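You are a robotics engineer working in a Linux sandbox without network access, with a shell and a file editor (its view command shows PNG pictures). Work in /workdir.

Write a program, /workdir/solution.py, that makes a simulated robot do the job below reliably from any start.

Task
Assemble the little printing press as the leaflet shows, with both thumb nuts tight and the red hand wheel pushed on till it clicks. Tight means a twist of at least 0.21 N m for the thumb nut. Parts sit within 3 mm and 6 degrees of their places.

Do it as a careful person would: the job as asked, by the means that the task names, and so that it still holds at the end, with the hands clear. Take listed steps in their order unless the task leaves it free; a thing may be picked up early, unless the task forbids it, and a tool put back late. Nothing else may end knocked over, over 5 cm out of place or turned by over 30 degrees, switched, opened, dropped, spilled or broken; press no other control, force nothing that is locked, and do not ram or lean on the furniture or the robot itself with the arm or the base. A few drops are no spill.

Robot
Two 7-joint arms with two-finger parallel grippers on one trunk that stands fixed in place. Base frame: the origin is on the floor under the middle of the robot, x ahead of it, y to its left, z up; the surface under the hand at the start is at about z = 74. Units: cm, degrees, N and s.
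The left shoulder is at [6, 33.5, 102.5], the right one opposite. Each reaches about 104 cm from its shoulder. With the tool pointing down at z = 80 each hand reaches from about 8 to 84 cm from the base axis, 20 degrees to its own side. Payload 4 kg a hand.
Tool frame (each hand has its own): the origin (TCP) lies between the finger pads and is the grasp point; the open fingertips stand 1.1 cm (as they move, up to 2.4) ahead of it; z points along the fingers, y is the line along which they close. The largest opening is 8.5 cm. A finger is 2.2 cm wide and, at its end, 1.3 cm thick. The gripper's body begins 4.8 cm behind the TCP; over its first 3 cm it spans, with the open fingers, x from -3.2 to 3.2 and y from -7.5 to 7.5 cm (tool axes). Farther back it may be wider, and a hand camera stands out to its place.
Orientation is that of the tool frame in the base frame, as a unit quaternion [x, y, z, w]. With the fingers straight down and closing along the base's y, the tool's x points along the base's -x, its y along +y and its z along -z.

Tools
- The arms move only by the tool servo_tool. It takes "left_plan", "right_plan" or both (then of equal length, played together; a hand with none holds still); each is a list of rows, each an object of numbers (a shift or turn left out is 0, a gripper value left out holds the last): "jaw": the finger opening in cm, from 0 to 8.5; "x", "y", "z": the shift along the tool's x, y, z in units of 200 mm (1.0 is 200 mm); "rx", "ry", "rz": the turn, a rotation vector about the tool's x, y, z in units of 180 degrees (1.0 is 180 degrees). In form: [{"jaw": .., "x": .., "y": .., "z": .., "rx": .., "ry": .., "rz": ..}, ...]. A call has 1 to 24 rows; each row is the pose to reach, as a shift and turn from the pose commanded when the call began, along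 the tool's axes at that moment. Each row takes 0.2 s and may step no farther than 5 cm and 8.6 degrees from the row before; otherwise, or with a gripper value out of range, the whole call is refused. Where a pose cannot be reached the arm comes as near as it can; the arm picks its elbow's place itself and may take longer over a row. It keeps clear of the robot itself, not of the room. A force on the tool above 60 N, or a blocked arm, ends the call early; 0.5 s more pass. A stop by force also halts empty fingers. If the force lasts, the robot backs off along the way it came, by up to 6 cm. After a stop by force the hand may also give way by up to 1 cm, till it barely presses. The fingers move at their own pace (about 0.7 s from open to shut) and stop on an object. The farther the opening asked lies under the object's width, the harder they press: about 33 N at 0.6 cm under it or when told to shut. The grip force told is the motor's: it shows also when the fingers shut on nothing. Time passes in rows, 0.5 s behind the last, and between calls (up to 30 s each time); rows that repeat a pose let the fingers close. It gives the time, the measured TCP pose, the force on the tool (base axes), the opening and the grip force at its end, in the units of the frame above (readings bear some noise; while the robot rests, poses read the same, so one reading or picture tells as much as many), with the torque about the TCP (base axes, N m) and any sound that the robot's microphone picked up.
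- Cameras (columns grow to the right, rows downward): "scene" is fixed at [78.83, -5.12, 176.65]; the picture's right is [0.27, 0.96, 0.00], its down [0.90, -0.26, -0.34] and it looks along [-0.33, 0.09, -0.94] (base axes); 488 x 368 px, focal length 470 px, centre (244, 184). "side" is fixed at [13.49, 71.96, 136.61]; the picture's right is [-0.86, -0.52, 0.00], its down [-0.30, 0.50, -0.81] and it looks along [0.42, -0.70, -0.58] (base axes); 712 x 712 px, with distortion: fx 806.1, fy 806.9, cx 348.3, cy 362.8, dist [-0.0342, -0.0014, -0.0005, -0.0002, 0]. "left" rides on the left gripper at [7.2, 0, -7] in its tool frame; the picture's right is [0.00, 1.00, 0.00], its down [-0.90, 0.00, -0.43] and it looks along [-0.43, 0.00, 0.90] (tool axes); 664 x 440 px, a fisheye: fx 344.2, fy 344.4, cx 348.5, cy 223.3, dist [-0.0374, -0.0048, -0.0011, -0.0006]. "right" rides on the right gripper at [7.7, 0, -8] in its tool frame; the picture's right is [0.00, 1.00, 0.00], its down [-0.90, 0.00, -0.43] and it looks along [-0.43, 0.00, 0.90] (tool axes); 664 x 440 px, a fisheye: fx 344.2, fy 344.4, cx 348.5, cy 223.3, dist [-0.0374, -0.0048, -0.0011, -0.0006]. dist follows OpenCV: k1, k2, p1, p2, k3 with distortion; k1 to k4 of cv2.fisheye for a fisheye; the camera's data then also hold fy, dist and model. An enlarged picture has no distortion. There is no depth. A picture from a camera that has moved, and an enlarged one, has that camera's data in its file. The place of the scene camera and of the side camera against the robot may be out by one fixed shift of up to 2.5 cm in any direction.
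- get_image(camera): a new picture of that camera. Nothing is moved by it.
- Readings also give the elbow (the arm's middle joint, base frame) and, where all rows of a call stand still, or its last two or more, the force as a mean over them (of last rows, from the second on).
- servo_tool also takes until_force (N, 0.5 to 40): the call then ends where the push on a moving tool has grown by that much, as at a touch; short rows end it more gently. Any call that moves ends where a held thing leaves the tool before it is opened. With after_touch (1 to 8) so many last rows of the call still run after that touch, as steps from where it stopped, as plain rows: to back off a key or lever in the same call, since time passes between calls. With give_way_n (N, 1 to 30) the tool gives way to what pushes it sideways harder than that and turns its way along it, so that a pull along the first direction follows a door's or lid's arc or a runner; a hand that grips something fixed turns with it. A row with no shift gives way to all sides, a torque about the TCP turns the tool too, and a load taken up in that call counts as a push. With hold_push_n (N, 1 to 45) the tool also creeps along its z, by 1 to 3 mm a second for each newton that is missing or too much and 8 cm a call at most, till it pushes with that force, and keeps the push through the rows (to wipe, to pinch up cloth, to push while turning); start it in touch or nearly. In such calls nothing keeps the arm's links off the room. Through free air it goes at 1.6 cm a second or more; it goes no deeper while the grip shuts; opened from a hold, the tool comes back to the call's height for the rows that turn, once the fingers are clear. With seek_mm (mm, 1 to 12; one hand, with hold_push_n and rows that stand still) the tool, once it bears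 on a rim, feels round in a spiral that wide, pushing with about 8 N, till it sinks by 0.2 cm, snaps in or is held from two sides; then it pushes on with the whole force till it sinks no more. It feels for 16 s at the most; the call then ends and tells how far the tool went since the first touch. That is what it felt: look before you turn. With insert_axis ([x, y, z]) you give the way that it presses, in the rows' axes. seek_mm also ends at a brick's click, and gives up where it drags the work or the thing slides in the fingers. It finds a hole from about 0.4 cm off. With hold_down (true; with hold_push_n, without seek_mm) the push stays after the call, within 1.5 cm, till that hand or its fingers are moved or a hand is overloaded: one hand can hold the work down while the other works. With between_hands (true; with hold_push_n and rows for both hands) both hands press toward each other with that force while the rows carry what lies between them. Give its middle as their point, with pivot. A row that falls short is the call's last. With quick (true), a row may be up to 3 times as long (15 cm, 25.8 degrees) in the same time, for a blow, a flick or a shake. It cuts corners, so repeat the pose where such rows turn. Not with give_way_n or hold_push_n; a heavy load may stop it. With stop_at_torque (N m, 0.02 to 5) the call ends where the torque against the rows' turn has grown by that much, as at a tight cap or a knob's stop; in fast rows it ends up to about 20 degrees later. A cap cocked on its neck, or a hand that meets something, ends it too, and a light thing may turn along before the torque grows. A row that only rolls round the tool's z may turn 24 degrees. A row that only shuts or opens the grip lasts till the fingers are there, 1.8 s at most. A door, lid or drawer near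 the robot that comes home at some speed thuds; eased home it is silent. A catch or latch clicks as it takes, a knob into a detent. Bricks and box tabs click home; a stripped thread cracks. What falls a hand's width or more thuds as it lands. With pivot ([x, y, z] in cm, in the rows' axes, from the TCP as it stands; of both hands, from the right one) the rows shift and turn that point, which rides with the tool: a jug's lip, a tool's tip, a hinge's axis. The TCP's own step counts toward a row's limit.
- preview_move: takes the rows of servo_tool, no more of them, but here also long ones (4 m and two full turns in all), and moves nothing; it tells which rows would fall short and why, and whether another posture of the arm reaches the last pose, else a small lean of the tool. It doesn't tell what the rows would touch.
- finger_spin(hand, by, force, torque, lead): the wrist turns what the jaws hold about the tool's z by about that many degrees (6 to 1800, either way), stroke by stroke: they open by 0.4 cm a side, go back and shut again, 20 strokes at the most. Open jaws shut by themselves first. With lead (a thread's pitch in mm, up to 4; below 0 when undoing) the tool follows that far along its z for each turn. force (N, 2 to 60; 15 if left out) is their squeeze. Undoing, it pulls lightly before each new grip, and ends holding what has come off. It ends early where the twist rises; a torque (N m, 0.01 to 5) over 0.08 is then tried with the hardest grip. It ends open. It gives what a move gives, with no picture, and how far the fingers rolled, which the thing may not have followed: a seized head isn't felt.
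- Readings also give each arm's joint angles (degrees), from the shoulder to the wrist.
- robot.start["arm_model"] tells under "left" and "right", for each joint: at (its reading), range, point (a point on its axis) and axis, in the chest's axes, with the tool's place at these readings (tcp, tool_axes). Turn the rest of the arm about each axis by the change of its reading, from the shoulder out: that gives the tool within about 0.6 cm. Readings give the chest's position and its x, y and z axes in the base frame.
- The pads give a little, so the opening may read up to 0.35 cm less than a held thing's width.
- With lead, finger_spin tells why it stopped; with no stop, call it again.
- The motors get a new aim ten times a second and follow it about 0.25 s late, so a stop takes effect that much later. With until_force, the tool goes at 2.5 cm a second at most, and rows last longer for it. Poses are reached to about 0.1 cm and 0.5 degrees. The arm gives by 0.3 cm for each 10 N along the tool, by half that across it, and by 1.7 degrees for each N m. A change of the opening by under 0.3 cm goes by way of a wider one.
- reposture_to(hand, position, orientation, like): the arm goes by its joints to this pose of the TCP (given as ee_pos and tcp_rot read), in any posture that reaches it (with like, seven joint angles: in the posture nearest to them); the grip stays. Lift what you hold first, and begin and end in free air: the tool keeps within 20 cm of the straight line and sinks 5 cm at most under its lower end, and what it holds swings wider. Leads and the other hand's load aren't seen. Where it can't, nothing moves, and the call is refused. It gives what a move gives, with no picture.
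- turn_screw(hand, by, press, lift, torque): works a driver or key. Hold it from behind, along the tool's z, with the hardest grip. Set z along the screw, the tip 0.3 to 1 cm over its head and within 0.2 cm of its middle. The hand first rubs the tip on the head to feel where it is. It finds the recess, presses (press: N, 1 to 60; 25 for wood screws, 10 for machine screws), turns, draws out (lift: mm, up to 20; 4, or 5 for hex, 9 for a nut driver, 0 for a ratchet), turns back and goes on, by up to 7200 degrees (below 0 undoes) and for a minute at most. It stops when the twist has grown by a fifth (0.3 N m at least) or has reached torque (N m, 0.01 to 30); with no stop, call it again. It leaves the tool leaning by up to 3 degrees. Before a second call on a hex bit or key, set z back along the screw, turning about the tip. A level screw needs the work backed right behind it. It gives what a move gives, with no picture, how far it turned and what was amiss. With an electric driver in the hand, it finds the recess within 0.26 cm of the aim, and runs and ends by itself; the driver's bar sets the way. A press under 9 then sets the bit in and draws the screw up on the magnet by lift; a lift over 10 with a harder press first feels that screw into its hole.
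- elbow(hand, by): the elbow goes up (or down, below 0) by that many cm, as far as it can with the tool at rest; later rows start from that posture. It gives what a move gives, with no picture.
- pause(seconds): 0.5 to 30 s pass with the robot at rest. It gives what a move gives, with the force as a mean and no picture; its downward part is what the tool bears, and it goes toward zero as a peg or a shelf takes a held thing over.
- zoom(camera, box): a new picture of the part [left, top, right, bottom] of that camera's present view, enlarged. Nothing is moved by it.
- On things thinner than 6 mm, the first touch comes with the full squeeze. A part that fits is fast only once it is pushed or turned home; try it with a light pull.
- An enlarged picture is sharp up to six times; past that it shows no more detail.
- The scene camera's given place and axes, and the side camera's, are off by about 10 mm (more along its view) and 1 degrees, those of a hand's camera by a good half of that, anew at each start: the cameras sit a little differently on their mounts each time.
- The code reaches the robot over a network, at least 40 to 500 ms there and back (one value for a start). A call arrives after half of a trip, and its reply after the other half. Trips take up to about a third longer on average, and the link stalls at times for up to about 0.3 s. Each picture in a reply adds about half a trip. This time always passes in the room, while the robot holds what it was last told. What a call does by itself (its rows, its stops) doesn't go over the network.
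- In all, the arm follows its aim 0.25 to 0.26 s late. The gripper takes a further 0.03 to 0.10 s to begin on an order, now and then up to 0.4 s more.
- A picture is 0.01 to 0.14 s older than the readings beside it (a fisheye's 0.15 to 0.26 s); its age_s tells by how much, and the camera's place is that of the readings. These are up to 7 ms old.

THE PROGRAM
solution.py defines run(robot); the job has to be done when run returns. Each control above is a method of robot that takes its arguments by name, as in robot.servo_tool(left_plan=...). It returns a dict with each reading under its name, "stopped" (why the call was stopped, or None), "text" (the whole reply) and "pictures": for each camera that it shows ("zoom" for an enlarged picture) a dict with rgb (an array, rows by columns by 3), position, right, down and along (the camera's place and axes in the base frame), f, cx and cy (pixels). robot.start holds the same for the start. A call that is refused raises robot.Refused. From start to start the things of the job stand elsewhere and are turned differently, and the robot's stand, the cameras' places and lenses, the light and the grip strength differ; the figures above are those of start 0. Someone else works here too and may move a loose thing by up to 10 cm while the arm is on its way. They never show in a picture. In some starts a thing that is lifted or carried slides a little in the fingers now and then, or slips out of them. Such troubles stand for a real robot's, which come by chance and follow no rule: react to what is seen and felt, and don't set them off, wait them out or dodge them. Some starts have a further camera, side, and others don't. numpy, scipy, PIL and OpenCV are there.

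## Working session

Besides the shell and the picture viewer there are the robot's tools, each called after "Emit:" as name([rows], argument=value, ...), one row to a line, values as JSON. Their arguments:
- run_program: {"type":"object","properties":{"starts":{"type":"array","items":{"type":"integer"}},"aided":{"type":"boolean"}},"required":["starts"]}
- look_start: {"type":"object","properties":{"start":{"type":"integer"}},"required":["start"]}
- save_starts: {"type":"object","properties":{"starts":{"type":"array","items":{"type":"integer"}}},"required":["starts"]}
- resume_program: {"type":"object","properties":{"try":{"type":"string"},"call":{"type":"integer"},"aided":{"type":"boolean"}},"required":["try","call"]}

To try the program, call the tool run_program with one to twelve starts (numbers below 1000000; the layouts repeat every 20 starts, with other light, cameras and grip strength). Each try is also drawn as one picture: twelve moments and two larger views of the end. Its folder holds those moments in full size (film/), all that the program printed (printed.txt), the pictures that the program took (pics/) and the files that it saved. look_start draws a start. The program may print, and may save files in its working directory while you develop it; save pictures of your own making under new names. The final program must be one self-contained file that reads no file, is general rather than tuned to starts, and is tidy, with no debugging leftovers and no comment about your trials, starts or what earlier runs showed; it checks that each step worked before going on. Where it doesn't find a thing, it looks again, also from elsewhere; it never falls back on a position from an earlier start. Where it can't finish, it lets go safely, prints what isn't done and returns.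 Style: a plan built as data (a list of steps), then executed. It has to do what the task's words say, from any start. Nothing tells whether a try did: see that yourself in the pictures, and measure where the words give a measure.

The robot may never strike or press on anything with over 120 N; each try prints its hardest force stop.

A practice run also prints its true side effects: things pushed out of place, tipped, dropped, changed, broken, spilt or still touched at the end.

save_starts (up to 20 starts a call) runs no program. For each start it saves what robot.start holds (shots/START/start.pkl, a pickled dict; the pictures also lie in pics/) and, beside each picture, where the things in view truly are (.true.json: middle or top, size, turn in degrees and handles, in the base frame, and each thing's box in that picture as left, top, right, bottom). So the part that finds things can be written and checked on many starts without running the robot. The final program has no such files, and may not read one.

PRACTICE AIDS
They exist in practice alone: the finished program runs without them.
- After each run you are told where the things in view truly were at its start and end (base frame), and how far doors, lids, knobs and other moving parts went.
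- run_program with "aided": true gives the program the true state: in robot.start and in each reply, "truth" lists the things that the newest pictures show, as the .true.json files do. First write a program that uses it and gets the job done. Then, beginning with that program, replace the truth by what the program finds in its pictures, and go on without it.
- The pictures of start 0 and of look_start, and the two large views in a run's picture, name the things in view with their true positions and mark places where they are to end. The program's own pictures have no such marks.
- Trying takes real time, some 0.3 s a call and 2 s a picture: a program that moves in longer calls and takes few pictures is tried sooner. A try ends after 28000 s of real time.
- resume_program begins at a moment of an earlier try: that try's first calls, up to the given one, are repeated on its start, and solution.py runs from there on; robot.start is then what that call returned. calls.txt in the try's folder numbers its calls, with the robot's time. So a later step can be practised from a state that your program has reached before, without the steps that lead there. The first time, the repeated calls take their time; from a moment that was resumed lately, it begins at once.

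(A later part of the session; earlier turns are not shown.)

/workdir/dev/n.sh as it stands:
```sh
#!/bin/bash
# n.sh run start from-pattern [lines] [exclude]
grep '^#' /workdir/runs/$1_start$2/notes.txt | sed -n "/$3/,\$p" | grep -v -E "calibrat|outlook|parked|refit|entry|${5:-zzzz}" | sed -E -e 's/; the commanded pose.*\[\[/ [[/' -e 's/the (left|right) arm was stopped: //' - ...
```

```bash
cd /workdir; dev/n.sh 020 216 "STEP lay the bed" 75 "grasps\|again\|shut"
```

```text
#96 203s STEP lay the bed on the steel roller
#108 229s examined press bed [59.11 10.79 75.85] [59.32 10.79 75.06] 169.86 0.09 0.76 left
#108 229s grasps 24 [1.01 1.01 2.51 2.51 5.51 5.51 7.01 7.01]
#108 229s grasp left [58.3 5.09 77] 79.86 0.09 5.6 7 True 1.01
#113 241s again [-0.01 -0 0.03] 0.88
#116 248s shut [0.02 -0.02 -0.03] 5.58 [0.8 0.1 0.1]
#119 253s in hand [-5.86 -0.05 1.99] moved [-0.03 -0.02 0.03] [0.35 -0.01 0.17] 0.82 5.58
#125 268s in hand [-5.67 -0.17 0.18] moved [0.19 -0.11 -1.81] [-0.12 -19.34 1.71] 0.64 5.66
#134 282s fed 4 0.27 [-0.27 -0.35 0.27] [-0.4 0.3 1.1] None
#135 285s fed 8 0.26 [-0.15 -0.32 0.26] [0.5 -0.6 0.1] None
#136 302s t: 302.0
#136 302s fed 0 0.25 [0 -0 0.25] [2 5.4 6.7] None
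#137 304s fed 8 0.22 [-0.11 -0.01 0.22] [0.7 2.2 1.4] None
#138 322s t: 321.7
#138 322s fed 0 0.22 [0 -0 0.22] [1.8 0.2 7] None
#139 323s SETBACK the press bed caught on its way in [[45.22 20.09 82.39]]
#140 325s SETBACK the press bed cannot be seated as it is held [[45.22 20.1 82.38]]
#145 340s laid [41.2 46.92 75.34] 0.54 [-0 -0.04 0.19] 18.89
#156 353s examined press bed [41.2 46.92 75.34] [41.34 46.92 75.06] 0.65 0.5 0.84 left
#156 353s grasps 36 [2.04 2.04 5.54 5.54 7.04 7.04 8.04 8.04]
#156 353s grasp left [41.39 41.12 77] -89.35 0.5 5.6 7 True 2.04
#163 367s again [-0.01 -0 -0.01] 0.97
#166 373s shut [0.06 0.02 -0.03] 5.59 [0.2 -0.2 0.1]
#169 377s in hand [5.76 0.01 1.97] moved [0.02 0.01 0.01] [0.29 -0.33 0.12] 0.92 5.59
#174 389s in hand [5.77 0.01 1.96] moved [0 -0 -0.01] [0.16 -0.01 -0.01] 0.89 5.59
#184 412s frame found 1.5 [-0.38 -0.97 0] 0.59 0.73
#184 412s SETBACK the press frame had to be looked for [[44.57 21.68 94.81]]
#191 437s in hand [5.75 0.01 1.97] moved [-0.02 0 0.01] [0.13 0.02 0] 0.87 5.59
#197 447s fed 4 -0.02 [-0 -0 -0.02] [0.1 0.4 0.3] None
#197 447s centred [-0 -0 0] [0.1 0.4 0.3]
#207 458s confirm press bed [-0.02 0.03 -0.01] 0.43 0.89
#207 458s STEP set the fern block in the bed
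#219 483s examined fern block [53.71 51.89 75.85] [53.69 51.44 75.21] -13.88 1.65 0.79 left
#219 483s grasps 44 [0.64 0.64 1.14 1.14 3.48 3.48 3.98 3.98]
#219 483s grasp left [53.76 51.42 77.56] -103.88 1.65 3.6 5 True 0.64
#226 496s again [-0 -0 0.02] 0.78
#229 503s shut [-0.03 -0.02 0.02] 3.58 [0.6 0.4 0.1]
#232 507s in hand [-0.02 0 2.34] moved [-0.05 0 0.01] [-1.03 0.59 0.24] 0.87 3.58
#236 515s in hand [-0.12 -0.01 2.58] moved [-0.1 -0.02 0.25] [0.22 -2.78 -0.41] 0.8 3.58
#243 526s fed 4 0.18 [-0.02 0.03 0.18] [-0.8 -0.6 0.4] None
#244 528s fed 8 0.17 [0 0.01 0.17] [0.3 0.4 1.3] None
#245 540s t: 539.6
#245 540s fed 0 -0.2 [0 -0 -0.2] [-1 0.3 1.9] None
#246 541s centred [0.01 -0.03 0.02] [-1.6 -1.5 0.8]
#256 552s confirm fern block [0.15 0.37 -0] 1.5 0.45
#264 563s frame found 1.5 [-0 -0.01 -0] 0.02 0.84
#264 563s SETBACK the fern block does not sit in its place [[38.73 12.72 95.29]]
#273 578s examined fern block [44.99 8.58 79.89] [45.01 8.79 80.03] 0.41 0.77 0.77 left
#273 578s grasps 36 [0.06 0.06 1.06 1.06 2.9 2.9 3.9 3.9]
#273 578s grasp left [45.02 8.82 82.38] -89.59 0.77 3.6 5 True 0.06
#277 586s again [0 0 -0.01] 0.81
#280 593s shut [-0.03 0.02 -0.01] 3.61 [-2 -1 0.5]
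#283 596s in hand [-0.01 -0 2.39] moved [-0.04 -0 0.03] [0.06 0.69 0.31] 0.79 3.61
#288 605s in hand [-0.04 -0.01 2.41] moved [-0.03 -0.01 0.02] [0.2 0.28 0.2] 0.81 3.61
#295 616s fed 4 0.38 [-0.02 0.05 0.38] [0 -0.4 -0.2] None
#296 618s fed 8 0.4 [0.03 0 0.4] [-0.6 0.6 0.9] None
#297 630s t: 629.6
#297 630s fed 0 -0.05 [0 -0 -0.05] [0.6 -0.1 0.7] None
#300 633s centred [0.02 -0.05 0.04] [2.5 0.1 -0.9]
#311 646s confirm fern block [-0.12 0.41 -0.01] 0.91 0.69
#319 657s frame found 1.5 [-0.01 -0.01 -0] -0.02 0.82
#319 657s SETBACK the fern block does not sit in its place [[38.91 12.74 95.45]]
#328 671s examined fern block [44.67 8.7 80.05] [44.7 8.83 80.03] 0.45 0.94 0.84 left
#328 671s grasps 36 [0.08 0.08 1.08 1.08 2.92 2.92 3.92 3.92]
#328 671s grasp left [44.73 8.86 82.38] -89.55 0.94 3.6 5 True 0.08
#334 681s again [-0 0.01 -0] 0.83
#337 688s shut [-0.03 -0.02 -0.05] 3.61 [1.5 -0.2 0.7]
#340 691s in hand [-0.05 -0 2.41] moved [-0.09 -0 0.02] [-0.39 0.4 0.31] 0.82 3.61
#345 698s in hand [-0.08 -0.01 2.43] moved [-0.02 -0.01 0.01] [0.17 0.5 0.09] 0.81 3.61
#348 704s fed 4 0.39 [0 0.02 0.39] [-0.9 0.4 -0.6] None
#349 706s fed 8 0.39 [0.01 0.02 0.39] [-0.1 0.3 0.1] None
#350 723s t: 723.4
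#350 723s fed 0 -0.12 [0 -0 -0.12] [-0.4 -3.1 7] None
#354 728s centred [-0.05 0.12 0.04] [0.5 1 7]
#365 741s confirm fern block [-0.1 0.6 0.01] 0.76 0.6
```

```bash
cd /workdir; ls; wc -l src/*.py; ls dev; ls tries 2>/dev/null | tail -30
```

```text
dev
pics
runs
shots
solution.py
src
start0
  173 src/a_geo.py
  409 src/b_view.py
  212 src/c_models.py
  272 src/d_arm.py
  318 src/e_bench.py
  496 src/f_job.py
 1880 total
build.sh
collect.py
core.py
ed.py
exp1.py
exp2.py
exp3.py
expb.py
fitbear.py
fitframe.py
fitparts.py
hook.py
lib0.py
lib1.py
logs.py
mont.py
n.sh
resume.py
shapefit.py
src_v4
src_v5
stats.py
t_flip.py
t_grasp.py
t_hand.py
t_ident.py
t_right.py
vis.py
```

```bash
cd /workdir; cat src/f_job.py
```

```text
# ----------------------------------------------------------------------------------------- the job

SPARE_OPENING, NARROW_OPENING, LET_GO_OPENING = 1.4, 0.6, 1.0
ATTEMPTS = 16
IN_PLACE, IN_LINE = 0.25, 4.5
THREAD_PITCH, TIGHTENING_TWIST = 1.25, 0.3
SLIDES = sorted(product((0, -0.4, 0.4), (0, 0.3, 0.6, 1.0), (0, -7, 7), (0, -8, 8)),
                key=lambda slide: norm(np.divide(slide, (0.3, 0.5, 6, 6))))[:40]
SLIDES += [*product((-0.8, 0.8, -1.3, 1.3), [0], [0], [0]), *product([0], (0, 0.4), (-14, 14, -22, 22), [0])]
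MISSEATINGS = [(0, np.eye(4)), (0.5, np.eye(4)),
               *[(0.25, turn(axis, lean)) for axis, lean in product("xy", (-6, 6))],
               *[(0.3, shift(0.4 * x, 0.4 * y) @ turn("y", -9 * x) @ turn("x", 9 * y))
                 for x, y in ((1, 0), (-1, 0), (0, 1), (0, -1))],
               *[(0, shift(y=side * y)) for y, side in product(np.arange(0.5, 3.1, 0.5), (-1, 1))]]


@dataclass
class Step:
    words: str
    part: Part
    seat: np.ndarray            # the part's place, in the axes of what carries it
    entry: float                # how far before that place it first meets the press
    action: str = "set_in"      # how it is put there, unless it is there already ...
    finish: str = "confirm"     # ... and what is done once it has been let go
    enough: float = IN_PLACE    # how near to its place it must be for that
    nicety: float = None        # for a part that can be straightened, how far off it may lie before it is
    carrier: Part = None        # the part that carries it, if not the frame
    way_in: tuple = (0, 0, -1)


@dataclass
class Grasp:
    """A pose of the tool at which to take a part."""
    cost: float
    tool: np.ndarray
    opening: float
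    grip: Grip
    final: bool                 # whether the part can be seated with it


@dataclass
class Hold:
    """A part in the fingers, with its pose in the tool's axes."""
    part: Part
    arm: Arm
    width: float
    inside: np.ndarray
    chances: int                # how many more times seating it may be tried with this hold
    frame_checked: bool = False

    @property
    def pose(self):
        return self.arm.pose @ self.inside

    @property
    def lost(self):
        return self.arm.gap < 0.5

    @property
    def load(self):
        return apply(self.inside, np.r_[self.part.shape.points, self.part.shape.corners])


class Assembler(Bench):
    """Fetches the parts and fits them."""

    def __init__(self, robot):
        super().__init__(robot)
        self.refused = robot.Refused
        self.hold = self.last_seen = None
        self.tried, self.lost = [], False

    def seat(self, step):
        carriers = [T for part, T in self.seated if part is step.carrier]
        return self.frame @ (carriers[0] if carriers else np.eye(4)) @ step.seat

    def way_in(self, step):
        return self.frame[:3, :3] @ step.way_in

    def before(self, step, distance):
        """The shift that goes back by this distance along the step's way in."""
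        return pose(-distance * self.way_in(step))

    def remaining(self, step, T):
        """How far a part at this pose has still to go; infinite unless it lies on its way in."""
        offset = (self.seat(step) - T)[:3, 3]
        left = max(0.0, offset @ self.way_in(step))
        astray = norm(offset - left * self.way_in(step))
        return left if astray < IN_PLACE and step.part.skew(T, self.seat(step)) < IN_LINE else np.inf

    def fits(self, tool, width, spare, above=0.1, beside=0.1):
        """Whether the hand has room at a pose, shut on a part and opened from it."""
        return all(self.terrain.clears(apply(tool, hand_points(min(8.5, opening))), above, beside)
                   for opening in (width, width + spare))

    def seatings(self, step, inside, width, leeway=0.0):
        """The part's twin places that the hand can serve with the part held like this, the hand most upright first."""
        seats = self.seat(step) @ np.array(step.part.equals)
        for lean, seat in sorted(((tilt(-(seat @ inv(inside))[:3, 2]), seat) for seat in seats), key=lambda pair: pair[0]):
            if lean < MOST_LEAN and self.fits(shift(z=leeway) @ seat @ inv(inside), width, LET_GO_OPENING, 0.05, 0.05):
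                yield seat

    def grasps(self, step, found, grip, asides, clutter):
        """The ways of taking a part with a grip. Those cost least that can seat it, then those that right it."""
        part = found.part
        for hand, cost in grip.hands(part.shape.corners, asides):
            tool = found.pose @ hand
            lean = tilt(-tool[:3, 2])
            spares = [spare for spare in (SPARE_OPENING, NARROW_OPENING)
                      if lean < MOST_LEAN and self.fits(tool, grip.width, spare, 0.05, 0.05)]
            if not spares:
                continue
            seat = next(self.seatings(step, inv(hand), grip.width), None) if grip in part.grips else None
            if seat is None:
                cost += 25 + part.rests(found.pose, hand, grip.width)[0][0] / 2
            else:
                cost += tilt(-(seat @ hand)[:3, 2]) / 6
            cost += lean / 12 + sum(20 for other in self.tried if apart(tool, other) < 1.2 and
                                    abs(tool[:3, 1] @ other[:3, 1]) > 0.9)
            for spare in spares:
                opening = min(8.5, grip.width + spare)
                yield Grasp(cost + 6 * (spare < SPARE_OPENING) + clutter.cost(apply(tool, sparse_hand_points(opening))),
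                            tool, opening, grip, seat is not None)

    def approaches(self, step, found):
        """The grasps that an arm can reach, and carry on to the seat if they are meant to, with their
        ways. The choice is widened while nothing good turns up."""
        part, clutter = found.part, Clutter(found.wholes, self.board)
        every_grip = part.grips + part.rough_grips(found.pose)
        for grips, asides, limit in ((part.grips, [0], 25), (every_grip, [0], 100),
                                     (every_grip, [0, -0.6, 0.6, -1.1, 1.1], np.inf)):
            grasps = [grasp for grip in grips for grasp in self.grasps(step, found, grip, asides, clutter) if grasp.cost < limit]
            note("grasps", len(grasps), sorted(grasp.cost for grasp in grasps)[:8]) #DBG
            for grasp in sorted(grasps, key=lambda grasp: grasp.cost)[:200]:
                start, inside, width = grasp.tool @ shift(z=-4), inv(grasp.tool) @ found.pose, grasp.grip.width
                if not self.terrain.clears(apply(start, hand_points(grasp.opening)), 0.1, 0.1):
                    continue
                load = apply(inside, part.shape.corners)
                hovers = [self.before(step, step.entry + 1) @ seat @ inv(inside) for seat in self.seatings(step, inside, width)]
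                for way in self.ways(start, grasp.opening):
                    onward = (self.way(way.arm, hover, width, load, (start, way.joints)) for hover in hovers)
                    if way.arm.room(way.arm.follow(way.joints, [grasp.tool])[1]) > JOINT_ROOM / 2 and \
                            (not grasp.final or any(onward)):
                        yield way, grasp

    def take(self, found, way, grasp):
        """Looks at a part once more from just before the grasp, and shuts the fingers on it."""
        part, arm, grip, start = found.part, way.arm, grasp.grip, grasp.tool @ shift(z=-4)
        note("grasp", arm.name, grasp.tool[:3, 3], heading(grasp.tool @ DOWN), tilt(-grasp.tool[:3, 2]), grip.width, grasp.opening, grasp.final, grasp.cost) #DBG
        self.tried.append(grasp.tool)
        self.go(way, grasp.opening)
        arm.settle(start, 0.12)
        view = arm.look(found.pose[:3, 3], part.shape.radius + 1, self.press)
        T = part.unrolled(fit(part.shape, found.pose, found.views + [view], (0.15, 0.08, 0.06)), found.pose)
        note("again", (T - found.pose)[:3, 3], support(part.shape, T, [view])) #DBG
        if support(part.shape, T, [view], 0.08) < 0.35:
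            self.lost = True
            self.forget(part, found.pose)
            self.recent.append(arm.look(settled=True))
            raise Setback(f"the {part.name} has moved")
        tool = T @ inv(found.pose) @ grasp.tool
        try:
            arm.travel([route(arm.pose, tool @ shift(z=-1.2), 0.5)], until_force=5)
            arm.travel([route(arm.pose, tool, 0.25)], until_force=5)
            arm.set_jaw(0)
            note("shut", (inv(tool) @ arm.pose)[:3, 3], arm.gap, arm.reading("ft_force")) #DBG
            if not grip.holds_at(arm.gap):
                raise Setback(f"the fingers did not close on the {part.name}")
        except Setback:
            arm.set_jaw(grasp.opening)
            arm.move(start)
            raise
        inside = inv(arm.pose) @ T
        inside = shift(y=-apply(inside, grip.centre)[1]) @ inside
        self.hold = Hold(part, arm, grip.width if grasp.final else arm.gap, inside, 2 if grasp.final else 0)

    def pick(self, step, found):
        """Takes a part up and measures it in the fingers."""
        part = found.part
        way, grasp = next(self.approaches(step, found), (None, None))
        if not way:
            raise Setback(f"the {part.name} cannot be grasped where it lies")
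        self.take(found, way, grasp)
        away = self.before(step, 3) if self.remaining(step, found.pose) < step.entry else shift(z=3)
        if way.arm.move(away @ way.arm.pose, 0.5, until_force=12)["stopped"] and not self.hold.lost:
            self.let_go()
            raise Setback(f"the {part.name} does not come away")
        if grasp.final:
            self.tried.pop()
        self.forget(part, found.pose)
        self.measure_hold()

    def measure_hold(self, radius=0.0):
        """Measures where the part lies in the fingers, in which it may have slid; gives the picture."""
        hold = self.hold
        part, arm = hold.part, hold.arm
        view = arm.look(hold.pose[:3, 3], max(radius, part.shape.radius + 1.2))
        if hold.lost:
            raise Setback(f"the {part.name} has slipped out of the fingers")
        pads = shift(z=fingertip(hold.width))
        guesses = (view.tool @ shift(aside, 0, out) @ pads @ turn("y", pitch) @ turn("x", roll) @ inv(pads) @ hold.inside
                   for aside, out, pitch, roll in SLIDES)
        best = best_fit(part.shape, guesses, [view], (0.3, 0.3, 1, 3, 1, 3), view.tool[:3, :3])
        inside = part.unrolled(inv(view.tool) @ best[0], hold.inside)
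        note("in hand", inside[:3, 3], "moved", (inside - hold.inside)[:3, 3], np.degrees(rotvec(inside @ inv(hold.inside))), best[1], arm.gap) #DBG
        if best[1] < 0.3:
            hold.chances = 0
            raise Setback(f"the {part.name} cannot be made out in the fingers")
        hold.inside = inside
        return view

    def bring(self, step):
        """Carries the held part to just before its place; gives the tool's pose for having it seated."""
        hold = self.hold
        arm = hold.arm
        self.use(arm)
        for seat in sorted(self.seatings(step, hold.inside, hold.width, 0.15),
                           key=lambda seat: angle(seat, hold.pose) + 10 * tilt(-(seat @ inv(hold.inside))[:3, 2])):
            hover = self.before(step, step.entry + 1) @ seat @ inv(hold.inside)
            way = self.way_round(arm, hover, hold.width, hold.load)
            if way:
                break
        else:
            hold.chances = 0
            raise Setback(f"the {hold.part.name} cannot be seated as it is held")
        twin = inv(self.seat(step)) @ seat
        arm.travel(way.legs[:2])
        arm.travel([route(arm.pose, hover, 0.5)], until_force=8)
        view = self.measure_hold(7.0)
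        if not self.refit_frame([view], hold.part, hold.pose) and not hold.frame_checked:
            hold.chances, hold.frame_checked = hold.chances + 1, True
            self.find_frame(next(other for other in self.arms if other is not arm))
            raise Setback("the press frame had to be looked for")
        return self.seat(step) @ twin @ inv(hold.inside)

    def feed(self, step, tool, enough):
        """Moves the held part in under a force guard, feeling for the way where it catches, until it
        is no farther than enough from its place; gives the tool's pose on the way in at that depth."""
        arm, way_in = self.hold.arm, self.way_in(step)
        arm.settle(self.before(step, step.entry + 0.7) @ tool, 0.1)
        arm.settle(self.before(step, step.entry + 0.25) @ tool)
        note("entry", (arm.pose - self.before(step, step.entry + 0.25) @ tool)[:3, 3], angle(arm.pose, tool), arm.joints) #DBG
        for force in (4, 8, 0, 8, 0):
            if force:
                if (tool - arm.pose)[:3, 3] @ way_in < 1.2 or not arm.move(self.before(step, 0.7) @ tool, 0.16, until_force=force)["stopped"]:
                    reply = arm.move(self.before(step, -0.4) @ tool, 0.08, until_force=force)
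            else:
                reply = arm.servo([{}] * 3, hold_push_n=10, seek_mm=3, insert_axis=(way_in @ arm.pose[:3, :3]).tolist())
                tool = pose((arm.pose - tool)[:3, 3] - (arm.pose - tool)[:3, 3] @ way_in * way_in) @ tool
                note(reply["text"]) #DBG
            left = (tool - arm.pose)[:3, 3] @ way_in
            note("fed", force, left, (arm.pose - tool)[:3, 3], arm.reading("ft_force"), arm.readings.get("heard")) #DBG
            if left < enough:
                return self.before(step, left) @ tool
        arm.move(self.before(step, step.entry + 1) @ tool, 0.5)
        raise Setback(f"the {step.part.name} caught on its way in")

    def let_go(self, rise=3.0):
        """Opens the fingers and draws them back; gives the pose in which the part was left."""
        hold, self.hold = self.hold, None
        left_at = hold.pose
        self.last_seen = left_at[:3, 3]
        hold.arm.set_jaw(hold.width + LET_GO_OPENING)
        hold.arm.travel([route(hold.arm.pose, hold.arm.pose @ shift(z=-rise), 1.0)])
        return left_at

    def set_in(self, step):
        tool = self.feed(step, self.bring(step), step.enough - 0.03)
        self.hold.arm.settle(self.before(step, 0.05) @ tool, 0.06)
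        note("centred", (self.hold.arm.pose - tool)[:3, 3], self.hold.arm.reading("ft_force")) #DBG
        return self.let_go()

    def push_on(self, step):
        """Pushes the wheel on to its journal until it clicks."""
        arm, tool = self.hold.arm, self.bring(step)
        arm.sounds.clear()
        self.feed(step, tool, 0.6)
        for force in (6, 10, 14):
            if not arm.sounds:
                arm.move(self.before(step, -0.3) @ tool, 0.08, until_force=force)
                note("push", force, (arm.pose - tool)[:3, 3], arm.reading("ft_force"), arm.sounds) #DBG
        if not arm.sounds:
            arm.move(self.before(step, step.entry + 1) @ tool, 0.3)
            raise Setback("the hand wheel did not click")
        return self.let_go(4.5)

    def inspect(self, step, T):
        """Measures from two sides a part that was left at about this pose; gives it if it is in or near its place."""
        part, seat = step.part, self.seat(step)
        views = self.close_views(self.active, seat[:3, 3], part.shape.radius, max(1.5, 7 - part.shape.radius))
        if not views:
            return None
        guess = pose(seat[:3, 3], T[:3, :3]) if part.axle == "z" else part.nearest(seat, T)
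        guesses = (self.before(step, short) @ guess @ error for short, error in MISSEATINGS)
        T, score = best_fit(part.shape, guesses, views, (1, 1, 5, 4, 4, 1))
        self.refit_frame(views, part, T)
        note("confirm", part.name, (T - self.seat(step))[:3, 3], part.skew(T, self.seat(step)), score) #DBG
        return Find(part, part.unrolled(T, guess), views, list(self.recent)) if score > 0.35 else None

    def straighten(self, step, found):
        """Shifts a part that lies just beside its place into it, hardly lifting it."""
        way, grasp = next((pair for pair in self.approaches(step, found) if pair[1].final), (None, None))
        if not way:
            return
        self.take(found, way, grasp)
        self.tried.pop()
        arm, tool = way.arm, self.seat(step) @ inv(self.hold.inside)
        try:
            for goal in (self.before(step, 0.25) @ arm.pose, self.before(step, 0.3) @ tool, tool):
                arm.move(goal, 0.1, until_force=6)
            if apart(arm.pose, tool) < 0.2:
                arm.settle(self.before(step, 0.05) @ tool)
            note("straightened", (arm.pose - tool)[:3, 3], arm.reading("ft_force")) #DBG
        finally:
            self.let_go()

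    def confirm(self, step, T):
        """Checks by eye that a part left at about this pose sits in its place, and takes it into the press."""
        found = self.inspect(step, T)
        for _ in range(2 if step.nicety else 0):
            if found and max(apart(found.pose, self.seat(step)), self.remaining(step, found.pose)) > step.nicety:
                self.straighten(step, found)
                found = self.inspect(step, T)
        if not found or self.remaining(step, found.pose) > IN_PLACE:
            self.find_frame(self.active)
            raise Setback(f"the {step.part.name} does not sit in its place")
        seat = step.part.nearest(self.seat(step), found.pose)
        seat[:2, 3] = found.pose[:2, 3]
        self.seated.append((step.part, inv(self.frame) @ seat))
        self.remap()

    def tighten(self, step, T):
        """Runs a nut that stands on its stud down until it is tight."""
        arm, width = self.active, step.part.grips[0].width
        centre = np.r_[self.seat(step)[:2, 3], T[2, 3] - 0.2 + fingertip(width)]
        grasps = sorted((pose(centre) @ turn("z", heading(T) + yaw) @ DOWN for yaw in range(0, 360, 30)),
                        key=lambda grasp: angle(grasp, arm.pose))
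        options = [(way, grasp) for grasp in grasps for way in self.ways(shift(z=2.5) @ grasp, width + SPARE_OPENING)]
        if not options:
            raise Setback("the thumb nut is out of reach")
        way, grasp = min(options, key=lambda option: option[0].parks_first)
        arm = way.arm
        self.go(way, width + SPARE_OPENING)
        try:
            arm.travel([route(arm.pose, grasp, 0.4)], until_force=5)
            arm.settle(grasp, 0.07)
            for _ in range(6):
                reply = arm.command("finger_spin", hand=arm.name, by=1080, lead=THREAD_PITCH, torque=TIGHTENING_TWIST)
                note("spun", arm.pose[:3, 3], reply.get("fingers rolled"), arm.reading("ft_force"), arm.joints, reply["stopped"], reply.get("heard")) #DBG
                if reply["stopped"] and self.holds_fast(arm, width):
                    break
            else:
                raise Setback("the thumb nut does not come tight")
        finally:
            arm.set_jaw(width + SPARE_OPENING)
            arm.move(shift(z=3) @ arm.pose)
        self.confirm(step, arm.pose @ DOWN)

    def holds_fast(self, arm, width):
        """Twists the nut between the open fingers in small steps; tells whether it withstands the twist."""
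        arm.roll(-36, rows=5)
        arm.set_jaw(0)
        if abs(arm.gap - width) > 0.35:
            raise Setback("the thumb nut is not on its stud")
        twists = [0.0, 0.0]
        while len(twists) < 22 and np.mean(sorted(twists)[-2:]) < 0.9 * TIGHTENING_TWIST:
            arm.roll(2)
            twists.append(arm.reading("torque")[2])
        note("twists", twists, arm.gap, arm.sounds) #DBG
        arm.set_jaw(width + SPARE_OPENING)
        return np.mean(sorted(twists)[-2:]) >= 0.9 * TIGHTENING_TWIST

    def awkwardness(self, part, T, clutter):
        """A cost for how hard it will be to take a part that lies on its side from the side of its top."""
        top = part.top(T)
        if not 30 < tilt(top) < 150:
            return 0.0
        tool = pose(T[:3, 3]) @ turn("z", np.degrees(np.arctan2(top[1], top[0]))) @ turn("y", 45) @ DOWN @ shift(z=-3.5)
        tool = tool @ turn("z", 180 * (tool[2, 0] < 0))
        free = self.fits(tool, 4.0, SPARE_OPENING) and any(arm.reaches(tool) for arm in self.arms)
        return 40 * (not free) + 15 * abs(top[0]) + clutter.cost(apply(tool, sparse_hand_points(5.4)))

    def lay_poses(self):
        """Poses of the tool that lay the held part on a free spot of the board, the best first: as nearly
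        upright as the hand allows, and away from where taking it has been tried."""
        hold = self.hold
        part, clutter = hold.part, Clutter(self.recent + self.survey, self.board)
        ring = np.vstack([lathe([(0.3, r)], sides=int(6 * r) + 1) for r in np.arange(0.0, part.shape.radius + 3.5, 1.0)])
        spots = [(300 * clutter.at(spot + ring).mean() + 0.2 * norm(spot - hold.pose[:3, 3])
                  + 15 * sum(norm(spot - tool[:3, 3]) < 6 for tool in self.tried), spot)
                 for spot in apply(self.board, box(np.arange(-6, 15, 2), np.arange(-32, 33, 2), [0]))
                 if self.terrain.clears(spot + ring)]
        fingers = sparse_hand_points(min(8.5, hold.width + LET_GO_OPENING))
        for _, up in part.rests(hold.pose, inv(hold.inside), hold.width):
            rest, options = shift(z=-(part.shape.corners @ up).min()) @ aligning(up, UP), []
            for (cost, spot), swing in product(sorted(spots, key=lambda pair: pair[0])[:60], range(-135, 181, 45)):
                T = pose(spot) @ turn("z", heading(hold.pose @ inv(rest)) + swing) @ rest
                tool = T @ inv(hold.inside)
                if hold.arm.reaches(tool) and self.fits(shift(z=0.5) @ tool, hold.width, LET_GO_OPENING):
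                    cost += abs(swing) / 45 + clutter.cost(apply(tool, fingers)) + self.awkwardness(part, T, clutter)
                    options.append((cost, tool))
            yield from (tool for _, tool in sorted(options, key=lambda pair: pair[0]))

    def lay_down(self):
        hold = self.hold
        arm = hold.arm
        self.use(arm)
        for tool in self.lay_poses():
            way = self.way_round(arm, shift(z=2) @ tool, hold.width, hold.load)
            if way:
                arm.travel(way.legs[:2])
                arm.travel([route(arm.pose, shift(z=2) @ tool, 0.5)], until_force=8)
                arm.move(shift(z=-0.5) @ tool, 0.12, until_force=4)
                note("laid", hold.pose[:3, 3], tilt(hold.pose[:3, 2]), (arm.pose - tool)[:3, 3], tilt(-arm.pose[:3, 2])) #DBG
                return self.let_go()
        raise Setback(f"there is no room to lay the {hold.part.name} down")

    def attempt(self, step):
        """Takes a step on from wherever it stands; tells whether it is done."""
        finish = getattr(self, step.finish)
        if not step.action:
            finish(step, self.seat(step))
            return True
        if self.hold and self.hold.lost:
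            self.last_seen, self.hold, self.lost = self.hold.pose[:3, 3], None, True
        if not self.hold:
            found = self.locate(step.part, self.last_seen, self.lost)
            self.last_seen, self.lost = found.pose[:3, 3], False
            if self.remaining(step, found.pose) < step.enough:
                finish(step, found.pose)
                return True
            self.pick(step, found)
        if not self.hold.chances:
            self.lay_down()
            return False
        self.hold.chances -= 1
        finish(step, getattr(self, step.action)(step))
        return True

    def carry_out(self, step):
        """Does one step, trying again after each setback."""
        self.last_seen, self.tried, self.reference = None, [], self.overview()
        if not step.action:
            self.seated = [(part, T) for part, T in self.seated if part is not step.part]
            self.remap()
        for _ in range(ATTEMPTS):
            try:
                if self.attempt(step):
                    return
            except (Setback, self.refused) as setback:
                print(f"{step.words}: {setback}")
                note("SETBACK", setback, [arm.pose[:3, 3] for arm in self.arms if arm is self.active]) #DBG
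                self.arms[0].command("pause", seconds=1)
        raise DeadEnd("it did not work in several tries")

    def stand_clear(self):
        """Puts down what is still held and takes the hands away."""
        if self.hold and not self.hold.lost:
            self.lay_down()
        self.use(None)


BED_STEP = Step("lay the bed on the steel roller", PRESS_BED, shift(z=4.7), 0.4, nicety=0.11)
FERN_STEP = Step("set the fern block in the bed", FERN_BLOCK, shift(0, -5.61, 0.8), 0.45, enough=0.13, carrier=PRESS_BED)
PLAN = [
    Step("lay the steel roller in the lower slots", STEEL_ROLLER, shift(z=2.7), 8.0),
    BED_STEP,
    FERN_STEP,
    Step("lay the rubber roller in the upper slots", RUBBER_ROLLER, shift(z=7.6), 3.0),
    Step("slide the far bearing in", BRASS_BEARING, shift(4.21, 0, 9.0), 1.65),
    Step("slide the near bearing in", BRASS_BEARING, shift(-4.21, 0, 9.0), 1.65),
    Step("set the top plate on the studs", TOP_PLATE, shift(z=10.35), 2.5),
    Step("screw the far thumb nut tight", THUMB_NUT, shift(4.2, 2, 11.7), 1.5, finish="tighten", enough=1.15),
    Step("screw the near thumb nut tight", THUMB_NUT, shift(-4.2, -2, 11.7), 1.5, finish="tighten", enough=1.15),
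    Step("push the hand wheel on", HAND_WHEEL, shift(-7.1, 0, 7.6), 1.9, "push_on", way_in=(1, 0, 0)),
    replace(BED_STEP, words="see that the bed has stayed in its place", action=None, nicety=0.2),
    replace(FERN_STEP, words="see that the fern block has stayed in the bed", action=None, nicety=0.23),
]


def run(robot):
    assembler, left = Assembler(robot), list(PLAN)
    try:
        assembler.prepare()
        while left:
            note("STEP", left[0].words) #DBG
            assembler.carry_out(left[0])
            left.pop(0)
    except (Setback, DeadEnd, robot.Refused) as setback:
        print(f"Giving up: {setback}")
    try:
        assembler.stand_clear()
    except (Setback, robot.Refused) as setback:
        print(f"The hands could not be taken away: {setback}")
    print("Not done: " + "; ".join(step.words for step in left) if left else "The press is assembled.")
```

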